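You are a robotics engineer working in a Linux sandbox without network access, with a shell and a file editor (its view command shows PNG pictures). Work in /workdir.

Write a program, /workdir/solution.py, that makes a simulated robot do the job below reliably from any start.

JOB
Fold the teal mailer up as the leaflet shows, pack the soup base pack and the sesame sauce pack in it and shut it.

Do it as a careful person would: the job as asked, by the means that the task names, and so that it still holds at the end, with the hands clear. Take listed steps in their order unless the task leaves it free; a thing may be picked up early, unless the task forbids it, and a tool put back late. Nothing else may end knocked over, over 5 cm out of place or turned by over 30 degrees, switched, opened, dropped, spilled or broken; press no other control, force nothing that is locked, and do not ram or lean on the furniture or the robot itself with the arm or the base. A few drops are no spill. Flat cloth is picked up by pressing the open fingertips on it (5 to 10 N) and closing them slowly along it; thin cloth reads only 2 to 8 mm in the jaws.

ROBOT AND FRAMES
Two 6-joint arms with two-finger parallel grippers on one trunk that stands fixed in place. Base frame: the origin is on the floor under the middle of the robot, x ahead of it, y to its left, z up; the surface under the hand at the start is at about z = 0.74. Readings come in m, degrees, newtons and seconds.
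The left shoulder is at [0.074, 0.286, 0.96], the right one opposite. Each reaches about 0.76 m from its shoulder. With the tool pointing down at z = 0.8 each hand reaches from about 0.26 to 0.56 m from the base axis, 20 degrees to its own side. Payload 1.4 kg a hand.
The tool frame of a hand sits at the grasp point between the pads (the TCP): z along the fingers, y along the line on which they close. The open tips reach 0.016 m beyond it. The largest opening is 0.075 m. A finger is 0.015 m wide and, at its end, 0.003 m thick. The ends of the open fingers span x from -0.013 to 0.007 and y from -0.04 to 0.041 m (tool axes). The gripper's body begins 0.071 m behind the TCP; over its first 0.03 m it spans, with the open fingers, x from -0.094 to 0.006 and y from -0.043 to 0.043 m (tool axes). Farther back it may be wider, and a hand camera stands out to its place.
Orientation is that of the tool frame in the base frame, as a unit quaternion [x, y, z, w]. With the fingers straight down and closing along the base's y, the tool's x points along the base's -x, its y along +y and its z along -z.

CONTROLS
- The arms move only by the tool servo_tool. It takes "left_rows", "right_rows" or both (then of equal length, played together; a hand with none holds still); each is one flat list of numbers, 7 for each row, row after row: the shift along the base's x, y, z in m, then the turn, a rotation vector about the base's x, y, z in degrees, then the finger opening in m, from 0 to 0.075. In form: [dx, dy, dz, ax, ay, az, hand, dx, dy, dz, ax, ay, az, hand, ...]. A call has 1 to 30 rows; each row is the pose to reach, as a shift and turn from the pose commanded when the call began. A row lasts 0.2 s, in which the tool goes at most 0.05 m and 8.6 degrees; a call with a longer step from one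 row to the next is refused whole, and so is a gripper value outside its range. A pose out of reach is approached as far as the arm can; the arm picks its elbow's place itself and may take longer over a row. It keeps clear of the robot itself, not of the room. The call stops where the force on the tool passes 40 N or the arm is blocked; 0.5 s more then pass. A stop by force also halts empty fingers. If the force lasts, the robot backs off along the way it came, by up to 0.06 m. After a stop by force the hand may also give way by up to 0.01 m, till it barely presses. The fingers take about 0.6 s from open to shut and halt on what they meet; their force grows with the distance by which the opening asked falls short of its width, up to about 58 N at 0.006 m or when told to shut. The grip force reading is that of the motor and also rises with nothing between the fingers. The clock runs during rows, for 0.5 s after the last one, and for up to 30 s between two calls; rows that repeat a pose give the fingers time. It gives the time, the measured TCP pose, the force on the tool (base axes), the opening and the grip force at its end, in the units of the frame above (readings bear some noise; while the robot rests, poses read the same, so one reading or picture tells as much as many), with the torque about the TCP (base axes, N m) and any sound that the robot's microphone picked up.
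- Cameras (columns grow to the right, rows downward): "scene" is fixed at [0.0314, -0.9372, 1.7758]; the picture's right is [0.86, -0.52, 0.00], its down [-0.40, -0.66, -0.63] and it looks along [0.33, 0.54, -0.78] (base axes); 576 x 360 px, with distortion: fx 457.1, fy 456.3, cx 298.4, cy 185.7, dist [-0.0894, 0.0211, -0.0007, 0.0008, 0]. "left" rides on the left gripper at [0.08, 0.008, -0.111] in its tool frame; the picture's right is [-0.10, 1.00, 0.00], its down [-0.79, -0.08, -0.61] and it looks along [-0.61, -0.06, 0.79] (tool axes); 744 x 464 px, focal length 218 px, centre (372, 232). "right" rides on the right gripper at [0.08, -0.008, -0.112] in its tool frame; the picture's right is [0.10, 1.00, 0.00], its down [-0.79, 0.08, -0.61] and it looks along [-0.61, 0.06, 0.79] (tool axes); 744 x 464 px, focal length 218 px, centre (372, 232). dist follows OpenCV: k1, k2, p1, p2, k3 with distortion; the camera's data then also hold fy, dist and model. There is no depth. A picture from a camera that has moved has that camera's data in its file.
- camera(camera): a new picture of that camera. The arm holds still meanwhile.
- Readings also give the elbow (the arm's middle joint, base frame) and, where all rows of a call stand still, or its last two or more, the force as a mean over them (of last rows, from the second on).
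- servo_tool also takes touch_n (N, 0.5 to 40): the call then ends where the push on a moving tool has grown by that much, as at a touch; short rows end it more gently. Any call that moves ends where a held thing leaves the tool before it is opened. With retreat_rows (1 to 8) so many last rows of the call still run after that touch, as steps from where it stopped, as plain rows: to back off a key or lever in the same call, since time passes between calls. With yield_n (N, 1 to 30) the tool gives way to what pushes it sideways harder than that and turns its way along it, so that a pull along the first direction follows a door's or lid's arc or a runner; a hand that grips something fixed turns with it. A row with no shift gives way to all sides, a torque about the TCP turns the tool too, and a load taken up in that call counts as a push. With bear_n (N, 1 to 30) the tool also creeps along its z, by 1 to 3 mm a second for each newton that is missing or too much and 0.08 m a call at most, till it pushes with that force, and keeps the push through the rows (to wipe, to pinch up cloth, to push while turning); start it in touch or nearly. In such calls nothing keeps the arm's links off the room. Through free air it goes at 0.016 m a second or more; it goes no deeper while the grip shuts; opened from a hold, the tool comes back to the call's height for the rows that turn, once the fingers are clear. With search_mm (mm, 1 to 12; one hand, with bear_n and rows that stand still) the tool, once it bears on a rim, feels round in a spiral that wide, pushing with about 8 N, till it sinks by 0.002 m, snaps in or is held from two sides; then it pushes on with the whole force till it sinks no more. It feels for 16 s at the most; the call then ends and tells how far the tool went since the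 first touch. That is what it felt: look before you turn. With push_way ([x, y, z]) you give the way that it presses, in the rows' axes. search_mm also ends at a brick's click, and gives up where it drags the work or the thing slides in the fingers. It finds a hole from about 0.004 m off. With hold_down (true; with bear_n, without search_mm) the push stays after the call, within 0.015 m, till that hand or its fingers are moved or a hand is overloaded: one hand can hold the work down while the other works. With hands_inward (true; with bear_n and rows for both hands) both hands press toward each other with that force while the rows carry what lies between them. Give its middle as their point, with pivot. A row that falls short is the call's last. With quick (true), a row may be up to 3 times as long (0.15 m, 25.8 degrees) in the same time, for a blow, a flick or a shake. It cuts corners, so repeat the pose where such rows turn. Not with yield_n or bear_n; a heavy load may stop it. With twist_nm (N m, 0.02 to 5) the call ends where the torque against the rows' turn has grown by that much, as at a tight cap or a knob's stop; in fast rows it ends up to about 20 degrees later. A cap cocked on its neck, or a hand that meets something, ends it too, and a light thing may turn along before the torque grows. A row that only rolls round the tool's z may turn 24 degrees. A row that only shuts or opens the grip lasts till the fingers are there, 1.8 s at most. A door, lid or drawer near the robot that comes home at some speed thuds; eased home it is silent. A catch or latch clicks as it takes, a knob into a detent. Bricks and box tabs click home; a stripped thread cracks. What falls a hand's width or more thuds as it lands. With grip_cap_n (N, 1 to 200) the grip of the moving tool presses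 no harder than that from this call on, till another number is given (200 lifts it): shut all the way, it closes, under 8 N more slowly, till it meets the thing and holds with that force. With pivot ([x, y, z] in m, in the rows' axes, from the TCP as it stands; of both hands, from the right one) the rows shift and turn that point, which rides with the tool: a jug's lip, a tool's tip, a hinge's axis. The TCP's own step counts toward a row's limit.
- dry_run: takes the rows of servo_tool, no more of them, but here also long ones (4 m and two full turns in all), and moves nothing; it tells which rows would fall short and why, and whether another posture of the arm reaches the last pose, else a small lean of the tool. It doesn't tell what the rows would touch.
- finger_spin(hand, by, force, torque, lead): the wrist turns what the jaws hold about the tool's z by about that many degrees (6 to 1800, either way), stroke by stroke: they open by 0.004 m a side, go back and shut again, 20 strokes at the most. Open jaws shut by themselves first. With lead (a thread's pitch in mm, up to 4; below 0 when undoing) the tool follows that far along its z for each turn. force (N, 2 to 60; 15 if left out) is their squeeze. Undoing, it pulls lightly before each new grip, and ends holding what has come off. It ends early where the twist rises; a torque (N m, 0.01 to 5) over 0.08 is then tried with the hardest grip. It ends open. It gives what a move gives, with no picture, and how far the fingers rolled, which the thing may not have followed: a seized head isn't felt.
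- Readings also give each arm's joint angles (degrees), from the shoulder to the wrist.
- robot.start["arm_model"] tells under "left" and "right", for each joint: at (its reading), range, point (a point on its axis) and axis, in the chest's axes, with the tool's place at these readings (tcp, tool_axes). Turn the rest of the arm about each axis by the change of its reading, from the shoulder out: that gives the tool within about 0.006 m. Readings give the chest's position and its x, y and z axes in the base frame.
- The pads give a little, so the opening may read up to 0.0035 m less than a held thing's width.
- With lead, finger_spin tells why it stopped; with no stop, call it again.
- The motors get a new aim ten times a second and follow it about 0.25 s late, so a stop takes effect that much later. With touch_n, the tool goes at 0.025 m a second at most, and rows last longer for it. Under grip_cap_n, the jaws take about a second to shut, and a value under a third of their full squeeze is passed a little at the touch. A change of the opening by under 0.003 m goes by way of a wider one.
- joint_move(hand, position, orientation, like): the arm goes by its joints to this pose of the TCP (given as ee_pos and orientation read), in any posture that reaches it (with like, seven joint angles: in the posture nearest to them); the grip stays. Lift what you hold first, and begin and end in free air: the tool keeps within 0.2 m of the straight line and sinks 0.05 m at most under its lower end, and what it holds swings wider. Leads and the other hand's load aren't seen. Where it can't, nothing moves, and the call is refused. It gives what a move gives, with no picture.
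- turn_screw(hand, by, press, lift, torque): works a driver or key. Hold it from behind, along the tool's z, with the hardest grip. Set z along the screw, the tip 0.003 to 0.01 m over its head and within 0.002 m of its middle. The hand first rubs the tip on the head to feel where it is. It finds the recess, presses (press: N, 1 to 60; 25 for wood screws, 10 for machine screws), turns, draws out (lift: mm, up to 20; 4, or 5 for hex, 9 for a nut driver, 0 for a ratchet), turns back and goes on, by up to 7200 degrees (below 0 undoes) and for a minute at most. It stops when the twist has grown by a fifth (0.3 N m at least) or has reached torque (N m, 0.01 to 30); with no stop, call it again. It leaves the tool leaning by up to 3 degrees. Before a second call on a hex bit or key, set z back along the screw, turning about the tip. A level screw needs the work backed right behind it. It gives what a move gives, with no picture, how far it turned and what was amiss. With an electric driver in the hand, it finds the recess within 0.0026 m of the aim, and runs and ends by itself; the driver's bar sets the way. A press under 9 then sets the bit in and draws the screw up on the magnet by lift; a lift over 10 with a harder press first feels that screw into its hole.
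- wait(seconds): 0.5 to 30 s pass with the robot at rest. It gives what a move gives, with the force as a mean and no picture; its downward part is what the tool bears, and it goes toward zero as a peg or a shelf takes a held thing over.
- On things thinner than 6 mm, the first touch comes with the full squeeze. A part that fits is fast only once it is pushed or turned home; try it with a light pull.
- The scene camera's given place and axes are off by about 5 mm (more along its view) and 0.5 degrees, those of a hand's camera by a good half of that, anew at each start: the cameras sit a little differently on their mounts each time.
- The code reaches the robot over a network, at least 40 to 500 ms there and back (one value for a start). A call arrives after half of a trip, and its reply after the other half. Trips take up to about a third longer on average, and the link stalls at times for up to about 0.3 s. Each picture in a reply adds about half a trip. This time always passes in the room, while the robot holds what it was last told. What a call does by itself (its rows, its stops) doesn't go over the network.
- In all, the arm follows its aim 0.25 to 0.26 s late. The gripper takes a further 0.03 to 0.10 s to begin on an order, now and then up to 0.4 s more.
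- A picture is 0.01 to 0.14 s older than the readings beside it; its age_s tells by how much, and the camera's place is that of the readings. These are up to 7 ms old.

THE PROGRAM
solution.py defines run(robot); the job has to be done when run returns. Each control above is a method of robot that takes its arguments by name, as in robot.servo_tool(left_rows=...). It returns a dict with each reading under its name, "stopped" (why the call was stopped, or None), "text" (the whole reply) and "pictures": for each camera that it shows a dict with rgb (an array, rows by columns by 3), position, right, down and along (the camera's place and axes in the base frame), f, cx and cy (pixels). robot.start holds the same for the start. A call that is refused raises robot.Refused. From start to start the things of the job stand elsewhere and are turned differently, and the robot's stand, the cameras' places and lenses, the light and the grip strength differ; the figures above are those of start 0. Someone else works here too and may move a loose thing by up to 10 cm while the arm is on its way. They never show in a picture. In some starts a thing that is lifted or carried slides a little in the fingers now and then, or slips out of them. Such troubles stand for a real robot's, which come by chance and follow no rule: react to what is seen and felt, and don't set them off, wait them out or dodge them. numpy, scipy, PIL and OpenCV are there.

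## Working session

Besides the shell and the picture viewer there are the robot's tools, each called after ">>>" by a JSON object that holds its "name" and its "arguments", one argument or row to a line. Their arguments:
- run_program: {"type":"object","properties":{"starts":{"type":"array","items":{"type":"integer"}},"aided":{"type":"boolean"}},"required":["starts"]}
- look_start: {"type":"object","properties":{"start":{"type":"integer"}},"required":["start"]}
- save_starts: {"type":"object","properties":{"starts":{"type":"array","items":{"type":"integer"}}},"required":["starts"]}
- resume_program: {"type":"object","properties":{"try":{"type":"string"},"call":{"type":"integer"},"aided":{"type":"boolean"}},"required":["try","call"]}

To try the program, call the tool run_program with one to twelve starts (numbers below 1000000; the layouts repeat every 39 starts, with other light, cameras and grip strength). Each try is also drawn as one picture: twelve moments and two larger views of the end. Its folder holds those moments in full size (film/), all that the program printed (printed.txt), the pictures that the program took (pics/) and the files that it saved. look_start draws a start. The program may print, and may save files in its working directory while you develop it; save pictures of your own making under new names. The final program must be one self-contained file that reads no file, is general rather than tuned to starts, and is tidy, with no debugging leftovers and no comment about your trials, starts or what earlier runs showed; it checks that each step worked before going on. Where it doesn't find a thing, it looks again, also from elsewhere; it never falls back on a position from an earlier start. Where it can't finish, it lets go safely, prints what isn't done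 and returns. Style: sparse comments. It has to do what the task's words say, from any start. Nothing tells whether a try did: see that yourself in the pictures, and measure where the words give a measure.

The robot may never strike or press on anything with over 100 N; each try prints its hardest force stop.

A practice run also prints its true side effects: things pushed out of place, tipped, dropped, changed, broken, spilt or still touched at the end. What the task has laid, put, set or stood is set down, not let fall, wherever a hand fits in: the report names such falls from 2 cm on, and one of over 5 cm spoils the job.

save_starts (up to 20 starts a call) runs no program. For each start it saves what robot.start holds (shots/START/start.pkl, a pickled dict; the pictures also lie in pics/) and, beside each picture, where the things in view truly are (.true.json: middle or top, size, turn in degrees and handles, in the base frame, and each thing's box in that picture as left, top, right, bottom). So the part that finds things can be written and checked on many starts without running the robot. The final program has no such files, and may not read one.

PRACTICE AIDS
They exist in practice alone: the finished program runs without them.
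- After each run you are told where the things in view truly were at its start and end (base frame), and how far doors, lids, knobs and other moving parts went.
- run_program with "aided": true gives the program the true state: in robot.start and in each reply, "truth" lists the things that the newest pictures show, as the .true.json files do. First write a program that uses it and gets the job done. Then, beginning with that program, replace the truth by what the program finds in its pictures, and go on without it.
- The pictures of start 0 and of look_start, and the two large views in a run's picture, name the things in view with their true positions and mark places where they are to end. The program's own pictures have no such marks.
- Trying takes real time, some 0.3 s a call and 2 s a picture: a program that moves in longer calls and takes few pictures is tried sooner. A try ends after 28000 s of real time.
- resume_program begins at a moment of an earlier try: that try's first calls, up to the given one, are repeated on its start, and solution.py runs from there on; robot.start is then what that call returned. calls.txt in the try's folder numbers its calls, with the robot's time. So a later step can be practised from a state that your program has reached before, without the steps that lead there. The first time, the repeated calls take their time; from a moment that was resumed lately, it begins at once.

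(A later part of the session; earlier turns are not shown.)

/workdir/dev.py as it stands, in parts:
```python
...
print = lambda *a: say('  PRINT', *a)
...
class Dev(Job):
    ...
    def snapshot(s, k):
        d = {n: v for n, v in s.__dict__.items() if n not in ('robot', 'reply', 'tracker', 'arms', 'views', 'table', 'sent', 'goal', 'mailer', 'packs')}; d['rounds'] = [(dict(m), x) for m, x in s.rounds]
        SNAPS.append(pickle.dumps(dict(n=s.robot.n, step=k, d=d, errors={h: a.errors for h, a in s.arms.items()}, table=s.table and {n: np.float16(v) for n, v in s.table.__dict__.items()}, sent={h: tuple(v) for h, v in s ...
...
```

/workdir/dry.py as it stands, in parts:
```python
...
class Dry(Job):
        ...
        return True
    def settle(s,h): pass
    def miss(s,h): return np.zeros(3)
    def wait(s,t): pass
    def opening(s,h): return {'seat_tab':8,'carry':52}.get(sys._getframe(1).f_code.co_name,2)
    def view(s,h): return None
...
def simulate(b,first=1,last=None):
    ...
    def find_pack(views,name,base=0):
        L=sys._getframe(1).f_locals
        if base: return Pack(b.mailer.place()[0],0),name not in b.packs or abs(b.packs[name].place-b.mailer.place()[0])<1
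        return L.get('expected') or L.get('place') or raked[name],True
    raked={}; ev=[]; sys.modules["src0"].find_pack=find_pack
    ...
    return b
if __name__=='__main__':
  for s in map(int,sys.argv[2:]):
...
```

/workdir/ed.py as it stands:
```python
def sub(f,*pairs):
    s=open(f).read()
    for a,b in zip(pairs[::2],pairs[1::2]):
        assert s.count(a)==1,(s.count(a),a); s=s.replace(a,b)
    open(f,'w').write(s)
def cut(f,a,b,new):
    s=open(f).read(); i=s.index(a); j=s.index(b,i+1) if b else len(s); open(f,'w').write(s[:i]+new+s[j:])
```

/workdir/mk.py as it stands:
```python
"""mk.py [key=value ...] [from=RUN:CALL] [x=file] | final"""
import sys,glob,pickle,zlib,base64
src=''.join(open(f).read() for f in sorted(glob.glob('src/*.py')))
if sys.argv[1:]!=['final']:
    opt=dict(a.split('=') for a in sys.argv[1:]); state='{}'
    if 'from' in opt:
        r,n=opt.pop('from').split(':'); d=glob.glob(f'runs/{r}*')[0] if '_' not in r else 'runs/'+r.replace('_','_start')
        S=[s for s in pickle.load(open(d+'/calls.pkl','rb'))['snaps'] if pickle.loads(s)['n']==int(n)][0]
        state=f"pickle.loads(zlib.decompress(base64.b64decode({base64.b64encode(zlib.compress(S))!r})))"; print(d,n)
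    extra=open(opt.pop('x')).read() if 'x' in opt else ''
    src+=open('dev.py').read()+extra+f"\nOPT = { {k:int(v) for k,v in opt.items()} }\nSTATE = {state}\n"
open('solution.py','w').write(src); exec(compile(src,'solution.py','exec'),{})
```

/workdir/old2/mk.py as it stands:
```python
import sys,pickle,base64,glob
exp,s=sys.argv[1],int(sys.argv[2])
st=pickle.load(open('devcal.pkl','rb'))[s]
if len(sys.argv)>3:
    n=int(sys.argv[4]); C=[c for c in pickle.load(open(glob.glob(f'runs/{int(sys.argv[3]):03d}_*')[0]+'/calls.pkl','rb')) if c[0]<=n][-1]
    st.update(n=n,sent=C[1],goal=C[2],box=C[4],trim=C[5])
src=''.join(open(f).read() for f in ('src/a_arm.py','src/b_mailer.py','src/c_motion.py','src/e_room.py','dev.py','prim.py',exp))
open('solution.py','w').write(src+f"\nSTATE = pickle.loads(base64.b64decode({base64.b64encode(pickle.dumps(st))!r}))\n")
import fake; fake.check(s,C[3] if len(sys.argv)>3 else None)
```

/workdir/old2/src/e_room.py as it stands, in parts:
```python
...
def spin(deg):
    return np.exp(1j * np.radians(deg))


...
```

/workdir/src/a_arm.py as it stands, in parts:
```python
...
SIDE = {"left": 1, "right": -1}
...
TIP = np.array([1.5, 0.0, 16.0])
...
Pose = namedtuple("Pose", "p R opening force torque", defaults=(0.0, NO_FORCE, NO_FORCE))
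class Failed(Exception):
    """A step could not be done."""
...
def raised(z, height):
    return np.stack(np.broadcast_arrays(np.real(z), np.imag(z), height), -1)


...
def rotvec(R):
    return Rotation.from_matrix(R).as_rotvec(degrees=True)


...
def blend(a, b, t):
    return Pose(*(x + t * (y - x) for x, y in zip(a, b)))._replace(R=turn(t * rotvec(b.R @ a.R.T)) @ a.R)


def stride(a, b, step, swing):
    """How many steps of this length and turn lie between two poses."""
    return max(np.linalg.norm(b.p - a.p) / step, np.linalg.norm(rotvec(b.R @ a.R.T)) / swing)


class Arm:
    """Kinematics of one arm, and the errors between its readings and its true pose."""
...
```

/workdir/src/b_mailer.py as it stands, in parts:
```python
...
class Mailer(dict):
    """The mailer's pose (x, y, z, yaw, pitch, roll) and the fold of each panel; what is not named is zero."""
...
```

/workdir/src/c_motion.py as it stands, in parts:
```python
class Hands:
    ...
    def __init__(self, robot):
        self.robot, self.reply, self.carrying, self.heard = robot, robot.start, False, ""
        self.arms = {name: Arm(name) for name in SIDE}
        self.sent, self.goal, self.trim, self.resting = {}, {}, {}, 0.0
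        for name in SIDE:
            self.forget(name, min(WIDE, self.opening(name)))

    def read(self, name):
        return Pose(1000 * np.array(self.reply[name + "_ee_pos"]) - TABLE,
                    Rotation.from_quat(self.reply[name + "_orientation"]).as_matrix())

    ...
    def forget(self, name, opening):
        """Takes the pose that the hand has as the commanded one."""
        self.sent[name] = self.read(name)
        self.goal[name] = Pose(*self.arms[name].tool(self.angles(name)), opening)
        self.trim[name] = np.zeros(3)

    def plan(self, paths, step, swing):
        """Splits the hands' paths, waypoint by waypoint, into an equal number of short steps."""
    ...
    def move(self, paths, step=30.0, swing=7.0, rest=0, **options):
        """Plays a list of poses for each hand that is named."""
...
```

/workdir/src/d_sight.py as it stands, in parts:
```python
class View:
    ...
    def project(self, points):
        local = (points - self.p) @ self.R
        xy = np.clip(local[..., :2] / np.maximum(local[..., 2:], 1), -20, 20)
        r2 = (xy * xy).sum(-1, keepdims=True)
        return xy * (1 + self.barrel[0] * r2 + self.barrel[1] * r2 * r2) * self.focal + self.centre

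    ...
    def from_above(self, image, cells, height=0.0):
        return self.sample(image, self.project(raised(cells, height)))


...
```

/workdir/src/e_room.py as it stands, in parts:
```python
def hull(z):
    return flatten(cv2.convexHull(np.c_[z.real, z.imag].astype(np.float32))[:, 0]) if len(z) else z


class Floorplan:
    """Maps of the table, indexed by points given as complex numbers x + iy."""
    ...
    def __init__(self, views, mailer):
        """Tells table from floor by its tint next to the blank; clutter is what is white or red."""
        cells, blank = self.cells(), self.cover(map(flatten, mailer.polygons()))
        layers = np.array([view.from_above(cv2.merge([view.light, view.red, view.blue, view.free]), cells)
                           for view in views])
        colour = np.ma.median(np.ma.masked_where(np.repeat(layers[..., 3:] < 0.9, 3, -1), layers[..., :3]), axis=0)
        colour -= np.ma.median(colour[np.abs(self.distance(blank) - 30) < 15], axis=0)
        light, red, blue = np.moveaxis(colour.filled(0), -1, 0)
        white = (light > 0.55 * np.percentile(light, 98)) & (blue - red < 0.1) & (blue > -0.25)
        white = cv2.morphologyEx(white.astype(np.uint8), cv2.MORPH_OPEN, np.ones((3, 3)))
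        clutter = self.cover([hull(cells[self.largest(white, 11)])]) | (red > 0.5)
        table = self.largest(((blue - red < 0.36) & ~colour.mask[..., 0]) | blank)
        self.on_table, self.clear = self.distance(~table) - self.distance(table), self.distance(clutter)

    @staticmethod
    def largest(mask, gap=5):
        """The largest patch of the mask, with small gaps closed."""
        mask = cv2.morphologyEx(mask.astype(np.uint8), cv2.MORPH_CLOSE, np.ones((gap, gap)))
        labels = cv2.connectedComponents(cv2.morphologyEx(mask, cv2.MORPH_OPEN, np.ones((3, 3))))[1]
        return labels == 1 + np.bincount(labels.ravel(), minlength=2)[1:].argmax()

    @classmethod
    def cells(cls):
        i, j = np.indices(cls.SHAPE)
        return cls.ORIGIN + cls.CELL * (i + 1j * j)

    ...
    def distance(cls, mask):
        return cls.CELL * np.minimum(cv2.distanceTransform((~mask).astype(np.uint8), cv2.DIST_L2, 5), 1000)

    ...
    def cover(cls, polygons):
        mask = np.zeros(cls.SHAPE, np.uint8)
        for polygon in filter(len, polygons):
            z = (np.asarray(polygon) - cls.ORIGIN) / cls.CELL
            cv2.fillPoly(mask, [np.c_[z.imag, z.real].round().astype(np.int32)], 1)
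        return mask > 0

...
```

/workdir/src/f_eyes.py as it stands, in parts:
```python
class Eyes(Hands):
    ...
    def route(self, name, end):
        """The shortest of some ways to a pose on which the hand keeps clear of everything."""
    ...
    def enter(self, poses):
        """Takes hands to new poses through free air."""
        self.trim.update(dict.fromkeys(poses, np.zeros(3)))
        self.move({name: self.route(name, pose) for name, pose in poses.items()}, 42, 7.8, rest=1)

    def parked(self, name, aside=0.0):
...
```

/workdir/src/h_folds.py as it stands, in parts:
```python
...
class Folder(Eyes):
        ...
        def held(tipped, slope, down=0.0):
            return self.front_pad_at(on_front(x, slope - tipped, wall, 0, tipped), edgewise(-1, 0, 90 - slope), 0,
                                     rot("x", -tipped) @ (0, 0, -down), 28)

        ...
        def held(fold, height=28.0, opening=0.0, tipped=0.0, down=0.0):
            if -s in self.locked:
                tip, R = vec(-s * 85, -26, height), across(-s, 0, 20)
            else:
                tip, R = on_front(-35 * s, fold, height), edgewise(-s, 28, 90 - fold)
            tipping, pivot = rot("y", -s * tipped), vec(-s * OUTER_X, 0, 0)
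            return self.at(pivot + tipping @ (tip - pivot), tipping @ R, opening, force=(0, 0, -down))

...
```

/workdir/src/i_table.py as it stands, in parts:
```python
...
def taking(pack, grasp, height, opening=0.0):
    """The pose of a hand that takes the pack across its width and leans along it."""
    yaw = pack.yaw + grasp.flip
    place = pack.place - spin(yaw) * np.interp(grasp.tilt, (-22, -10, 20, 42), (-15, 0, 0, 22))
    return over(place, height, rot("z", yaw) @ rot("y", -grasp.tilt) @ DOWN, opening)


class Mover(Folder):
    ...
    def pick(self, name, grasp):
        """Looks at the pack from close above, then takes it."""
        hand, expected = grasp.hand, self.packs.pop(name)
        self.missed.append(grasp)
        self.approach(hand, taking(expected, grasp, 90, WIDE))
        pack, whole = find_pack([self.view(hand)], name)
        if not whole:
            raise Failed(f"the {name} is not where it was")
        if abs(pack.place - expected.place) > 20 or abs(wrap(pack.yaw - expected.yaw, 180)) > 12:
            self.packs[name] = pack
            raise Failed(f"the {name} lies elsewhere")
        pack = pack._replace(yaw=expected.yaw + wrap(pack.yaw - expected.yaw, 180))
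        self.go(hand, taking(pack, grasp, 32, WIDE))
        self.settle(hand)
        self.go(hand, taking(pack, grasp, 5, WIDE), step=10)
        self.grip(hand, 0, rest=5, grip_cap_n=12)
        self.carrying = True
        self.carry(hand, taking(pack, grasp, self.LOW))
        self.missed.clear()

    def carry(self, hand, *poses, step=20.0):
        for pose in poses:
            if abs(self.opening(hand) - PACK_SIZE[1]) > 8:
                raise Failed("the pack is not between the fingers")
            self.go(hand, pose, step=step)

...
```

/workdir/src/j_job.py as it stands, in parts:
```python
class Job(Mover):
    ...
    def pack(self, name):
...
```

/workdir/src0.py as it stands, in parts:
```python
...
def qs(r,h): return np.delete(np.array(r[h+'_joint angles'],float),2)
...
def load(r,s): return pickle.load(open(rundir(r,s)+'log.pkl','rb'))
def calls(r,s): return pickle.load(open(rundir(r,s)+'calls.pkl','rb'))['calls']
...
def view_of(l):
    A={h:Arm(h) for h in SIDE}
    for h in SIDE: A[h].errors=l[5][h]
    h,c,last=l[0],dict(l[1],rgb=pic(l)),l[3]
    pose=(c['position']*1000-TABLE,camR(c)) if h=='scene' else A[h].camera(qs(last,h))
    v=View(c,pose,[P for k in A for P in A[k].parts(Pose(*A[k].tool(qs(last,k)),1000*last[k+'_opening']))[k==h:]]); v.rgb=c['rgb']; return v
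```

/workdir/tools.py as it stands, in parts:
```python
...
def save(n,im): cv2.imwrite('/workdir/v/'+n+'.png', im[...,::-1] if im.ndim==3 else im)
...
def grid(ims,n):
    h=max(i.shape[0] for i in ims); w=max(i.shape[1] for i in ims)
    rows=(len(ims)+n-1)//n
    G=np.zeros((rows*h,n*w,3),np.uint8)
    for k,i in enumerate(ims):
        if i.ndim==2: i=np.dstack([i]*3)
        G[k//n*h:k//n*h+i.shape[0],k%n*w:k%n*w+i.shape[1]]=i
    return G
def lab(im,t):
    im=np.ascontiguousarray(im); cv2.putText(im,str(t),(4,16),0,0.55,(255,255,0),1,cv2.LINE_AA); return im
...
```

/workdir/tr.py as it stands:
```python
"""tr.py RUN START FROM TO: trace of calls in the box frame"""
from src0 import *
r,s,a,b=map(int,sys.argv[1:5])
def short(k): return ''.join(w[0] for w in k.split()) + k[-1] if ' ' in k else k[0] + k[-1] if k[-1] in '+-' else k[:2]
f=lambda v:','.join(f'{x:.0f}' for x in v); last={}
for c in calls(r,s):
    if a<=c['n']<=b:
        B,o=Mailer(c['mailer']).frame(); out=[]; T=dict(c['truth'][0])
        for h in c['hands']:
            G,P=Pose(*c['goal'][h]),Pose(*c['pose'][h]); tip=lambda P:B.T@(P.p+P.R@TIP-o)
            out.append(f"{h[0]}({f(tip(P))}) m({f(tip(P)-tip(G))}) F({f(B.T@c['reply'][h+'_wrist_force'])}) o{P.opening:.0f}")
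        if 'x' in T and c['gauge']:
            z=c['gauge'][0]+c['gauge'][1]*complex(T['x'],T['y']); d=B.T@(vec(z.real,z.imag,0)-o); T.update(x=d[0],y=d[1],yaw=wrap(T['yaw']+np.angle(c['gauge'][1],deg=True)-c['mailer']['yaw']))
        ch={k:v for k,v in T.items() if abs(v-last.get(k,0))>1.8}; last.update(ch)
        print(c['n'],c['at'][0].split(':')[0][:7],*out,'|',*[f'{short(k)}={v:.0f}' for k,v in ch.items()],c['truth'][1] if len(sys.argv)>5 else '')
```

```bash
cd /workdir && sed -i "s/'mailer', 'packs')}; d\['rounds'\]/'mailer', 'packs', 'missed')}; d['rounds']/" dev.py; ./ll 077 68 | sed -n '12,60p' | cut -c1-170; python3 tr.py 77 68 379 412
```

```text
134 t178 pick sesam (right,180,8) {'soup': (405, -480, 8, -28, 0), 'sesa': (378, 7, 10, 137, 2)} (380-2j,137)
144 t192 put_down sesam (340-585j,-46) (right,0,8)  
  look1 155 (412,-179,-130) err(0.7,0.8,0.1)  q 0.88 
155 t209 shove (293-375j,326-328j)  
  look2 164 (450,-140,-131) err(-0.2,-0.3,0.3)  q 0.87 
164 t225 shove (607-80j,576-128j)  
  look3 173 (420,-166,-137) err(-0.5,-0.1,0.2)  q 0.84 
173 t243 shove (606-373j,505-274j)  
  look4 182 (327,-65,-138) err(-0.1,-1.0,0.0)  q 0.87 
182 t261 shove (268-222j,345-171j)  
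  !! 185 ['stopped in row 12 (right hand): the arm was blocked (hand on something outside); the commanded pose is now the measured one']
  PRINT Trying to bring the blank between the arms: stopped in row 12 (right hand): the arm was blocked (hand on something outside); the commanded pose is now the measure
185 t271 back_off  
  look5 193 (334,-58,-137) err(0.0,-0.7,0.0)  q 0.88 
193 t282 shove (277-216j,353-164j)  
  look6 202 (387,1,-126) err(-0.4,-1.0,0.3)  q 0.89 
  look7 206 (387,3,-126) err(-0.4,0.8,0.5)  q 0.90 
206 t301 calibrate  
  misfit 40 1.0 2.1
  gauge 0.7 -5.8 -0.6
  look8 276 (387,2,-126) err(0.0,0.0,0.0)  q 0.89 
276 t398 raise_front  
  look9 309 (387,8,-126) err(0.5,-0.6,-0.4) fr=64 ba=23 q 0.82 
309 t482 drag 375-22j -134  
  look10 326 (376,-20,-132) err(-0.6,-0.0,-0.1) fl=23 fr=62 ba=24 q 0.91 tilt23
326 t507 crease_front  
  look11 346 (367,-11,-131) err(-0.5,-0.2,-0.0) fl=23 fr=79 ba=23 q 0.90 tilt23
346 t565 raise_back  
  look12 362 (366,-8,-132) err(0.2,-0.9,-0.2) fr=78 ba=81 q 0.89 
362 t622 drag 405-45j -94  
  look13 379 (410,-44,-94) err(0.1,0.4,-0.1) fr=80 ba=78 q 0.84 
379 t648 fold_ears 1  
  look14 399 (411,-45,-94) err(0.2,0.5,-0.2) fr=79 ba=69 fe+=23 be+=95 q 0.80 
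399 t705 fold_ears 1  
  look15 419 (412,-46,-94) err(-0.1,0.3,-0.3) fr=79 ba=68 fe+=24 be+=97 q 0.82 
419 t759 fold_ears 1  
  look16 439 (414,-47,-94) err(0.4,0.0,-0.0) fr=79 ba=68 fe+=24 be+=97 q 0.82 
439 t814 fold_ears 1  
QUIT
380 enter l(-45,-10,83) m(-0,0,3) F(-0,-0,0) o36 r(164,85,70) m(-7,7,0) F(-1,-1,-0) o0 | fr=80 ba=77 
381 pin l(-45,-9,27) m(0,1,5) F(1,4,1) o36 | 
382 pin l(-52,-18,8) m(-7,-8,3) F(-1,-2,21) o36 | 
383 fold_ea r(111,86,9) m(-4,9,-4) F(1,4,-2) o0 | 
384 fold_ea r(92,35,10) m(-5,12,-3) F(1,2,-1) o0 | be+=78 
385 fold_ea r(136,-43,14) m(14,2,-3) F(10,-0,6) o46 | fe+=-8 be+=38 
386 fold_ea r(83,14,20) m(-13,17,3) F(0,0,0) o20 | be+=34 fe+=29 ba=75 
387 fold_ea r(144,9,17) m(-6,9,-0) F(-1,-3,2) o75 | be+=30 fe+=22 
388 fold_ea r(48,7,21) m(-16,7,4) F(1,-1,-0) o64 | be+=158 ba=68 
390 fold_ea r(145,9,85) m(-5,9,-5) F(-1,1,-3) o45 | be+=94 
391 rise l(-46,-12,102) m(-1,-2,-3) F(-0,0,-1) o36 | 
392 enter l(-188,-33,149) m(0,-1,-1) F(1,1,-0) o75 r(186,2,149) m(-5,9,-1) F(-0,-1,0) o73 | 
396 enter l(-121,-59,223) m(1,-1,-2) F(-1,-2,-2) o75 r(123,-31,222) m(-5,11,-3) F(-0,0,0) o73 | 
400 enter l(-46,-11,83) m(-1,-1,3) F(-1,-1,0) o36 r(165,86,69) m(-5,8,-1) F(-1,-2,2) o0 | 
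401 pin l(-43,-9,23) m(2,1,1) F(-0,-1,2) o36 | 
402 pin l(-51,-17,7) m(-6,-7,2) F(-1,-5,21) o36 | 
403 fold_ea r(109,85,8) m(-6,7,-5) F(2,2,0) o0 | 
404 fold_ea r(88,27,12) m(-9,4,-1) F(1,-2,2) o0 | 
405 fold_ea r(115,-36,17) m(-7,9,0) F(2,-1,1) o46 | 
406 fold_ea r(83,15,22) m(-13,18,5) F(1,-0,-1) o20 | be+=106 fe+=31 fr=83 
407 fold_ea r(143,9,15) m(-7,9,-2) F(-1,-3,1) o75 | fr=78 fe+=23 be+=94 
408 fold_ea r(47,7,21) m(-17,7,4) F(1,-2,1) o64 | be+=159 
410 fold_ea r(145,8,86) m(-5,8,-4) F(0,0,-2) o45 | be+=96 
411 rise l(-48,-11,102) m(-3,-1,-3) F(2,2,-1) o36 | 
412 enter l(-189,-33,148) m(-1,0,-2) F(0,0,-1) o75 r(185,1,149) m(-6,8,-1) F(-1,-2,0) o72 | 
```

```bash
cd /workdir && ./ll 077 45 | grep -A3 '^457' | cut -c1-200 | head -5;  python3 tr.py 77 45 457 470 p | cut -c1-200
```

```text
457 t931 pack_in soup  0  
457 t931 pick soup  (right,180,8) {'soup': (439, -484, 8, -27, 0), 'sesa': (529, -387, 8, 169, 0)} (423-498j,152)
  PRINT Trying to put the soup base pack in: the pack is not between the fingers
465 t949 back_off  
  look17 477 (409,-48,-95) err(0.0,0.4,-0.1) fr=85 ba=90 q 0.76 
458 enter r(447,53,90) m(0,-1,0) F(-3,-6,1) o75 l(-426,-160,194) m(-1,-0,4) F(0,-1,0) o75 | t+=80 o+=90 be+=89 i+=99 fe+=89 t-=82 fe-=89 o-=90 i-=97 {'soup': (439, -484, 8, -27, 0), 'sesa': (529, -387
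461 pick r(447,54,34) m(1,0,2) F(-2,-7,1) o75 | {'soup': (384, -474, 8, -27, 0), 'sesa': (529, -387, 8, 169, 0)}
462 settle r(447,54,33) m(0,1,1) F(0,-1,0) o75 | {'soup': (352, -468, 8, -26, 0), 'sesa': (529, -387, 8, 169, 0)}
463 settle r(447,54,32) m(1,0,-0) F(-0,-2,1) o75 | {'soup': (352, -468, 8, -26, 0), 'sesa': (529, -387, 8, 169, 0)}
464 pick r(446,54,5) m(0,0,-0) F(-0,-1,1) o75 | {'soup': (352, -468, 8, -26, 0), 'sesa': (529, -387, 8, 169, 0)}
465 pick r(446,53,2) m(-1,-0,-3) F(1,1,0) o0 | {'soup': (352, -468, 8, -26, 0), 'sesa': (529, -387, 8, 169, 0)}
466 back_of l(-426,-160,193) m(-1,-1,3) F(0,0,0) o75 | {'soup': (352, -468, 8, -26, 0), 'sesa': (529, -387, 8, 169, 0)}
467 back_of l(-425,-162,260) m(-0,-2,0) F(1,-1,-2) o75 | ba=89 {'soup': (352, -468, 8, -26, 0), 'sesa': (529, -387, 8, 169, 0)}
468 back_of r(446,53,2) m(-1,-0,-3) F(0,0,1) o30 | {'soup': (352, -468, 8, -26, 0), 'sesa': (529, -387, 8, 169, 0)}
469 back_of r(440,41,69) m(-2,-4,-6) F(-0,-0,-1) o30 | {'soup': (352, -468, 8, -26, 0), 'sesa': (529, -387, 8, 169, 0)}
470 enter l(-188,-38,150) m(-0,-1,-0) F(1,-2,0) o75 r(192,-5,150) m(1,-3,-0) F(1,3,-0) o74 | be-=89 {'soup': (352, -468, 8, -26, 0), 'sesa': (529, -387, 8, 169, 0)}
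```

```bash
cd /workdir && python3 - <<'E'
from src0 import *
import re
np.set_printoptions(precision=1)
for s in (61,67,68,70,73,45,95):
    C=calls(77,s); D=load(77,s)
    for h in SIDE:
        A=Arm(h); X=[]; prev=None
        for c in C:
            G,P=Pose(*c['goal'][h]),Pose(*c['pose'][h])
            if 'stopped in' in c['reply']['text']:
                if s!=68: break
                X=[]
            if c['at'][0].startswith('enter') and prev is not None and stride(prev,G,50,20)>1: X.append(np.r_[P.p-G.p,rotvec(G.R.T@P.R)])
            prev=G
        X=np.array(X); print(s,h[0],len(X),X.mean(0),X.std(0))
E
python3 tr.py 77 68 182 190
```

```text
61 l 80 [-0.3  0.1 -0.3 -0.1  0.  -0. ] [1.  1.2 1.5 0.2 0.2 0.2]
61 r 86 [ 0.4 -0.4  0.3 -0.1 -0.1 -0. ] [1.  0.9 1.4 0.3 0.2 0.2]
67 l 83 [-0.3  0.3  0.1 -0.   0.1  0.1] [1.3 1.2 2.1 0.3 0.2 0.2]
67 r 89 [-0.6  0.3  0.1  0.1 -0.  -0.1] [1.2 1.2 1.5 0.2 0.2 0.2]
68 l 40 [-0.4  0.2 -0.3  0.1  0.1  0.1] [0.9 0.7 1.6 0.2 0.2 0.2]
68 r 41 [ 8.9  5.1 -1.2  2.2 -0.5 -0.8] [0.9 0.8 1.8 0.2 0.2 0.2]
70 l 85 [-0.1 -0.3 -0.5 -0.   0.1  0. ] [1.1 0.9 1.5 0.2 0.3 0.2]
70 r 93 [ 0.2  0.1  0.1  0.1 -0.  -0. ] [0.8 0.6 1.3 0.3 0.2 0.2]
73 l 84 [-0.1 -0.  -0.1 -0.   0.  -0. ] [1.  1.  1.5 0.3 0.2 0.2]
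73 r 94 [-0.4 -0.1  0.3  0.   0.1 -0. ] [0.9 0.9 1.4 0.2 0.2 0.2]
45 l 73 [-0.2  0.1  0.   0.  -0.   0. ] [1.2 1.4 1.9 0.2 0.2 0.2]
45 r 82 [ 0.1 -0.1  0.1  0.1 -0.  -0.1] [1.2 1.1 1.2 0.3 0.2 0.3]
95 l 99 [ 0.   0.2 -0.4 -0.1 -0.1 -0. ] [0.8 1.  1.7 0.2 0.2 0.2]
95 r 104 [-0.2 -0.   0.3 -0.   0.  -0.1] [0.9 1.1 1.1 0.3 0.2 0.2]
183 enter r(149,77,34) m(0,-1,-1) F(-1,1,-0) o0 l(-275,-363,189) m(0,1,-1) F(0,-0,1) o75 | 
184 shove r(148,77,-1) m(-1,-1,-1) F(0,-0,2) o0 | 
185 shove r(138,77,1) m(0,0,0) F(1,-0,-1) o0 | x=-8 
186 back_of l(-275,-363,189) m(1,-0,0) F(0,-0,-0) o75 | 
187 back_of l(-274,-362,259) m(2,1,0) F(3,-3,-4) o75 | 
188 back_of r(145,72,4) m(7,-5,3) F(0,-1,2) o30 | 
189 back_of r(111,82,65) m(-9,1,-4) F(0,-1,-1) o30 | 
190 enter l(-122,-148,151) m(-1,-1,1) F(-2,1,1) o75 r(122,139,146) m(-10,2,-4) F(-1,1,0) o74 | 
```

```bash
cd /workdir && python3 - <<'E'
from src0 import *
C=calls(77,68)
for c in C:
    if c['n'] in (184,185,195,196,197): print(c['n'],Pose(*c['pose']['right']).p+Pose(*c['pose']['right']).R@TIP,Pose(*c['goal']['right']).p+Pose(*c['goal']['right']).R@TIP,qs(c['reply'],'right'),c['reply']['time'],c['reply']['right_wrist_force'])
D=load(77,68); L=D['looks'][4]; v=view_of(D['log'][L['pics'][1]]); im=v.rgb.copy()
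for z in (268-222j,345-171j): cv2.circle(im,tuple(v.project(raised(np.array(z),0)).astype(int).tolist()),4,(255,0,0),-1)
save('a',im)
E
```

```text
184 [ 268.19 -220.89   -0.78] [ 268.39 -221.94    0.  ] [ 32.1  19.8 141.6  18.   89.5 -56.9] 267.4 [-0.3, -0.1, 1.9]
185 [ 275.24 -214.2     1.28] [ 275.24 -214.2     1.28] [ 33.5  32.  124.2  39.5  89.2 -71.1] 271.0 [-0.8, -0.4, -0.8]
195 [ 286.51 -211.11    0.84] [ 277.27 -216.44    0.  ] [ 32.6  21.  138.9  17.3  90.5 -56.9] 287.8 [-0.9, -0.6, 4.6]
196 [ 367.55 -156.66    1.09] [ 353.01 -164.3     0.  ] [ 33.9  32.1 119.2  24.2  89.8 -78.1] 290.8 [2.0, 1.5, 2.4]
197 [ 367.92 -156.41    1.11] [ 353.01 -164.3     0.  ] [ 33.9  32.1 119.2  24.1  89.8 -78.1] 292.0 [-1.0, -0.9, 4.0]
```

View /workdir/v/a.png

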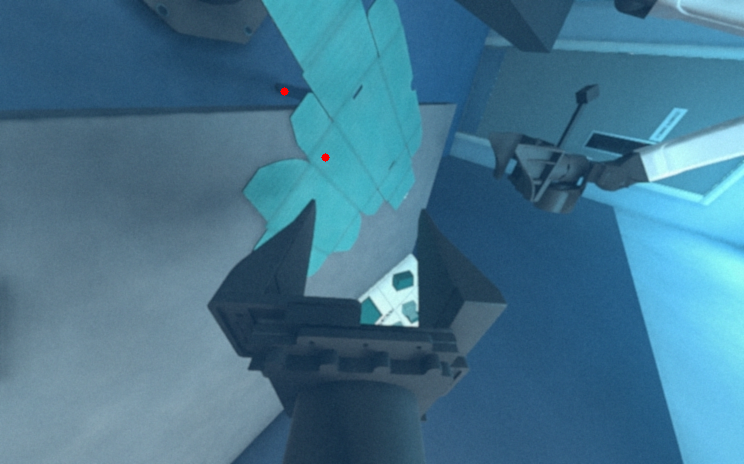

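```bash
cd /workdir && cat > fp.py <<'E'
"""fp.py RUN:START ...: floor plans"""
from src0 import *
def survey(r,s):
    D=load(r,s); k=D['looks'][0]['pics'][-1]+1
    return list(map(view_of,D['log'][k:k+5])),Mailer(D['looks'][0]['fit'])
if __name__=='__main__':
  ims=[]
  for a in sys.argv[1:]:
    V,m=survey(*map(int,a.split(':'))); F=Floorplan(V,m); c=Floorplan.cells()
    L=np.array([v.from_above(np.dstack([v.rgb,v.free]).astype(np.float32),c) for v in V])
    im=np.ma.median(np.ma.masked_where(np.repeat(L[...,3:]<.9,3,-1),L[...,:3]),axis=0).filled(0).astype(np.uint8)
    im=cv2.resize(im,None,fx=2,fy=2); T=cv2.resize(np.float32(F.on_table),None,fx=2,fy=2)
    cv2.drawContours(im,cv2.findContours(np.uint8(T>0),cv2.RETR_LIST,1)[0],-1,(255,0,0),1)
    ims.append(lab(im[30:250,30:470],a))
  save('a',grid(ims,3))
E
python3 fp.py 77:{68,61,62,63,67,70,71,73,94,95,115,45}
```

```text
(no output)
```

View /workdir/v/a.png

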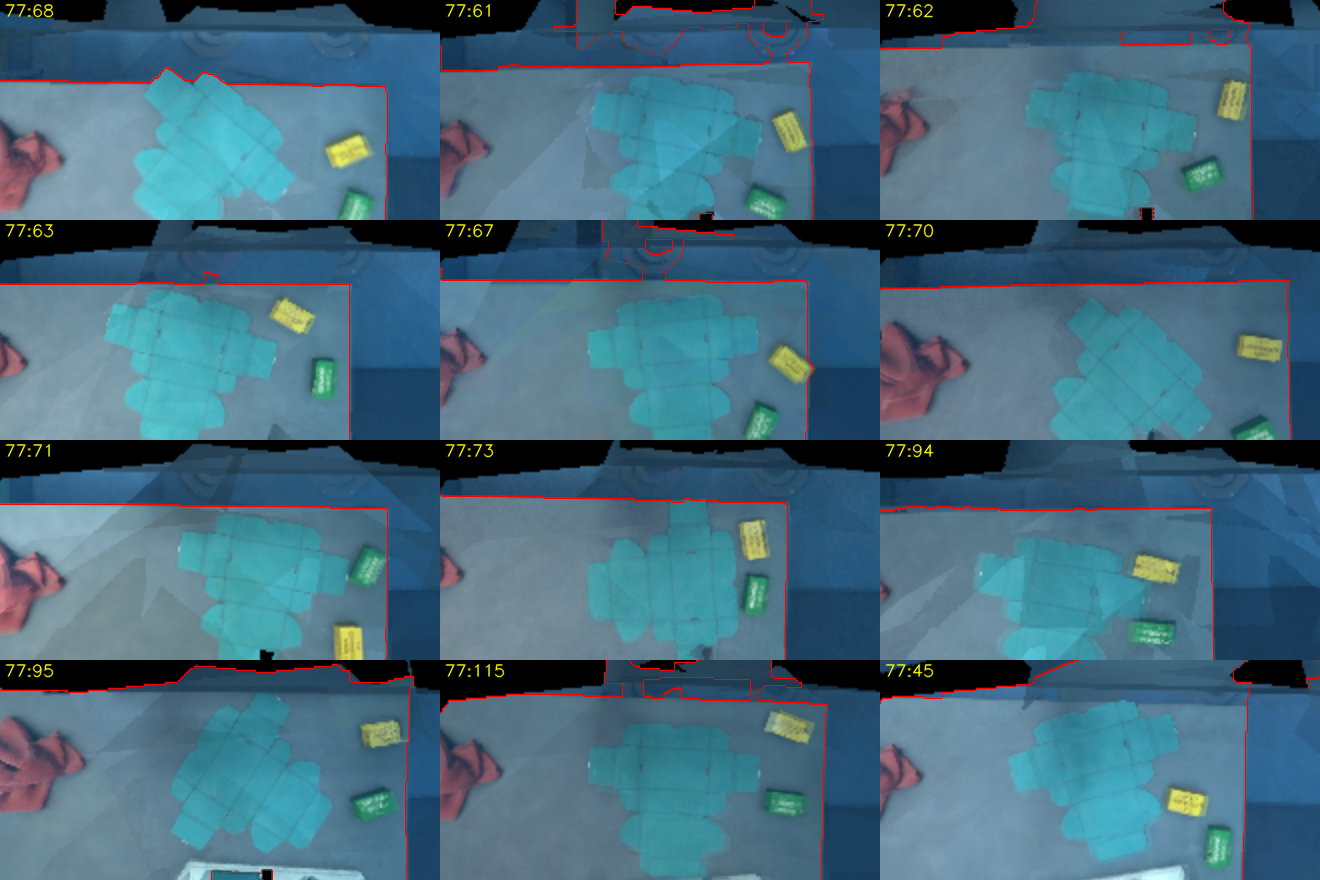

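```bash
cd /workdir && python3 - <<'E'
from ed import *
sub('src/e_room.py','''        self.on_table, self.clear =''','''        table = self.cover([hull(cells[cv2.morphologyEx(np.uint8(table), cv2.MORPH_OPEN, np.ones((25, 71))) > 0])])
        self.on_table, self.clear =''')
sub('src/c_motion.py','self.sent, self.goal, self.trim, self.resting = {}, {}, {}, 0.0','self.sent, self.goal, self.trim, self.arrivals, self.resting = {}, {}, {}, {}, 0.0',
'''        self.trim[name] = np.zeros(3)

''','''        self.trim[name], self.arrivals[name] = np.zeros(3), 0

    def anchor(self, name):
        """A stop leaves the commanded pose unsure. On average, moves through free air end on it."""
        self.arrivals[name] += 1
        self.sent[name] = blend(self.sent[name], self.read(name), 1 / self.arrivals[name])

''')
sub('src/f_eyes.py','''        self.move({name: self.route(name, pose) for name, pose in poses.items()}, 42, 7.8, rest=1)
''','''        far = [name for name, pose in poses.items() if stride(self.goal[name], pose, 50, 20) > 1]
        self.move({name: self.route(name, pose) for name, pose in poses.items()}, 42, 7.8, rest=1)
        for name in far:
            self.anchor(name)
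''')
sub('dry.py','    def settle(s,h): pass\n','    def settle(s,h): pass\n    def anchor(s,h): pass\n',"L.get('expected') or","L.get('expected') or")
sub('src/i_table.py','''        self.carrying = True
        self.carry(hand, taking(pack, grasp, self.LOW))
''','''        held, _ = find_pack([self.view(hand)], name)
        if not held or abs(held.place - pack.place) > 20:
            raise Failed(f"the {name} has been moved")
        self.carrying = True
        self.carry(hand, taking(pack, grasp, self.LOW))
''','"""Looks at the pack from close above, then takes it."""','"""Looks at the pack from close above, grips it, and lifts it if it is held by its middle."""')
E
python3 fp.py 77:{68,61,62,67,95,45} 76:{58,40,46} 75:{66,69,53}
```

```text
(no output)
```

View /workdir/v/a.png

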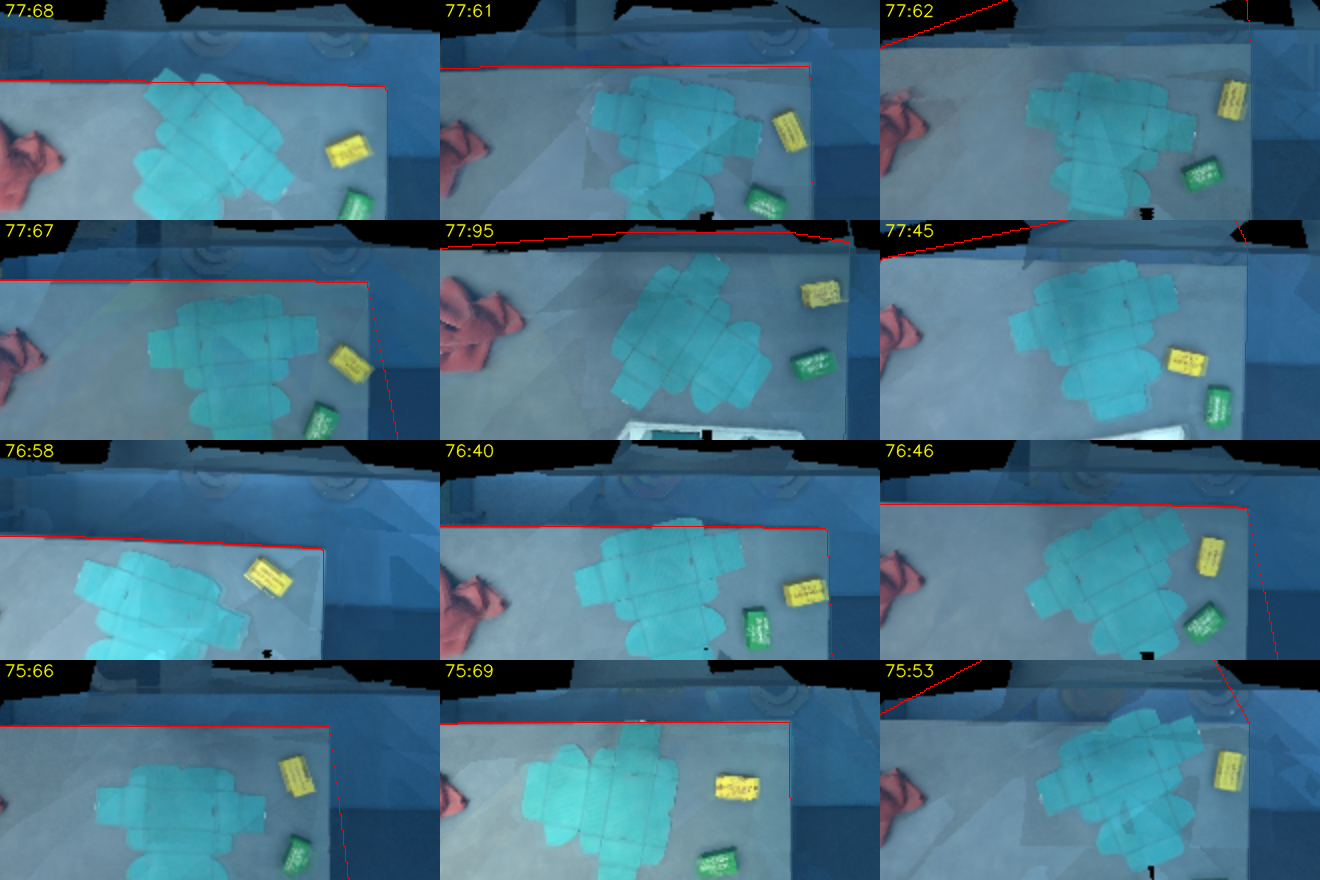

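```bash
cd /workdir && python3 - <<'E'
from ed import *
sub('src/e_room.py','''        table = self.cover([hull(cells[cv2''','''        table &= self.cover([hull(cells[cv2''')
E
python3 fp.py 77:{68,62,67} 76:46 75:{66,53}
```

```text
(no output)
```

View /workdir/v/a.png

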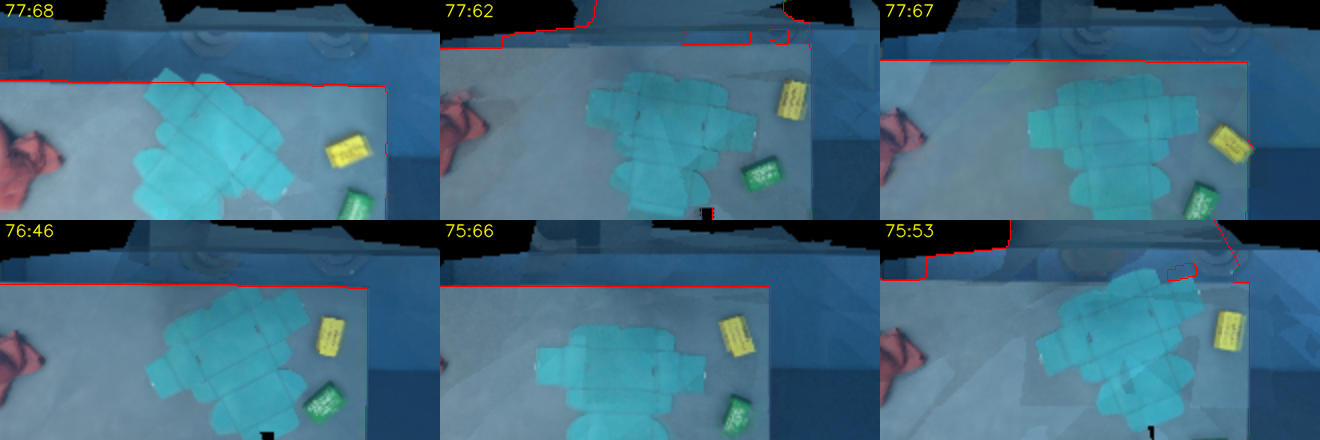

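```bash
cd /workdir && cp src/e_room.py /tmp/e_old.py && python3 - <<'E'
from ed import *
cut('src/e_room.py','''        table = self.largest(((blue''','''    @staticmethod
    def largest''','''        tint = np.ma.masked_where(colour.mask[..., 0] | (self.distance(blank) < 12), np.clip(blue - red, 0, 0.5))
        self.on_table, self.clear = self.within_edges(tint), self.distance(clutter)

    @classmethod
    def within_edges(cls, tint):
        """Distance from the table's near and left edges, the two lines along which the floor's blue tint begins."""
        cells, (dx, dy) = cls.cells(), np.gradient(tint)
        slope = np.ma.filled(dx + 1j * dy, 0) * (cells.real < 650)

        def edge(inward):
            depth = (cells / spin(inward)).real
            steps, bounds = np.histogram(depth, 400, (-1000, 1000), weights=-(slope / spin(inward)).real)
            steps = np.convolve(steps, (1, 2, 1), "same")
            return steps.max(), depth - bounds[steps.argmax()] - cls.CELL / 2

        angle = max(np.arange(-12, 12.1, 0.5), key=lambda angle: edge(angle)[0] + edge(angle - 90)[0])
        return np.minimum(edge(angle)[1], edge(angle - 90)[1])

''')
sub('src/e_room.py','"""Tells table from floor by its tint next to the blank; clutter is what is white or red."""','"""Colours count from the table\'s own, next to the blank. Clutter is what is white or red."""')
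E
python3 - <<'E'
from fp import *
import re,src0
g=dict(vars(src0)); exec(open('/tmp/e_old.py').read(),g); Old=g['Floorplan']
out=[]
for d in sorted(glob.glob('runs/07[3567]*')):
    r,s=map(int,re.findall(r'\d+',d))
    try: V,m=survey(r,s)
    except Exception as e: continue
    t=time.time(); row=[]
    for K in (Old,Floorplan):
        F=K(V,m); x=np.arange(480,0,-5); y=np.arange(-200,590,5)
        row.append([int(x[(F.read(F.on_table,x+1j*yy)<0).argmax()]) for yy in (-500,-200,30)]+[int(y[(F.read(F.on_table,450+1j*y)<0).argmax()])])
    if np.abs(np.subtract(*row)).max()>5: print(r,s,*row)
    else: out.append(s)
print(out,time.time()-t)
E
```

```text
73 17 [150, 30, 30, 290] [145, 150, 155, 290]
73 33 [145, 100, 100, 240] [130, 140, 145, 240]
73 9 [180, 180, 185, 250] [185, 190, 190, 245]
75 41 [230, 215, 215, 255] [235, 225, 220, 255]
75 53 [150, 15, 215, 200] [220, 225, 225, 195]
75 56 [150, 100, 100, 290] [155, 155, 155, 290]
75 65 [150, 105, 105, 260] [160, 155, 150, 260]
75 74 [155, 115, 115, 260] [190, 180, 175, 255]
77 45 [145, 55, 55, 190] [165, 175, 180, 190]
77 61 [235, 235, 235, 205] [245, 235, 230, 205]
77 62 [150, 480, 180, 205] [190, 185, 185, 205]
77 67 [220, 220, 225, 210] [225, 225, 225, 195]
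77 95 [145, 100, 100, 290] [145, 150, 155, 290]
[0, 11, 15, 19, 21, 27, 3, 38, 6, 42, 47, 60, 64, 66, 69, 75, 40, 43, 44, 46, 49, 51, 52, 55, 57, 58, 59, 76, 115, 63, 68, 70, 71, 73, 94] 0.1903526782989502
```

```bash
cd /workdir && python3 - <<'E'
from ed import *
sub('dry.py',"L.get('expected') or","L.get('pack') or L.get('expected') or")
E
for i in "29 14" "19 1" "35 6" "17 27"; do python3 dry.py 7 $i & done; wait; python3 mk.py tries=3 stop=2
```

```text
35  r42>420-450j l8>400-5j r8>290-510j [-35>10@375-22j,-137]... [8] [8] [15] [12] 90 773 16
6  r8>425-500j l8>380+0j r8>515-405j [-91>7@355-72j,-140]... [2] [2] [2] [-22>10@375-22j,-134] 98 822 16
29  l8>380+0j r8>400-485j l20>380+0j r8>345-585j [-31>9@385-22j,-131]... [5] [5] [12] [6] 100 802 16
14  r0>420-450j RAKE l-10>395+15j r8>345-550j [-106>9@375-22j,-134]... [8] [8] [-1>13@375-22j,-134] [8] 106 925 18
19  r8>395-640j RAKE r42>475-610j [-210>9@425-72j,-137]..... [8] [8] [11] [-20>3@395-72j,-137] 108 969 22
1  r30>400-510j r42>520-470j [-90>10@385-22j,-134]... [9] [9] [5] [-5>11@375-22j,-137] 89 782 14
17  r30>420-450j l8>380+0j r8>540-400j [-177>9@365-82j,-140]...... [7] [7] [10] [-1>9@375-22j,-137] 117 1011 23
27  r8>410-600j r-22>320-685j [-130>9@375-62j,-131].... [10] [10] [12] [1>8@365-62j,-143] 96 865 14
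```

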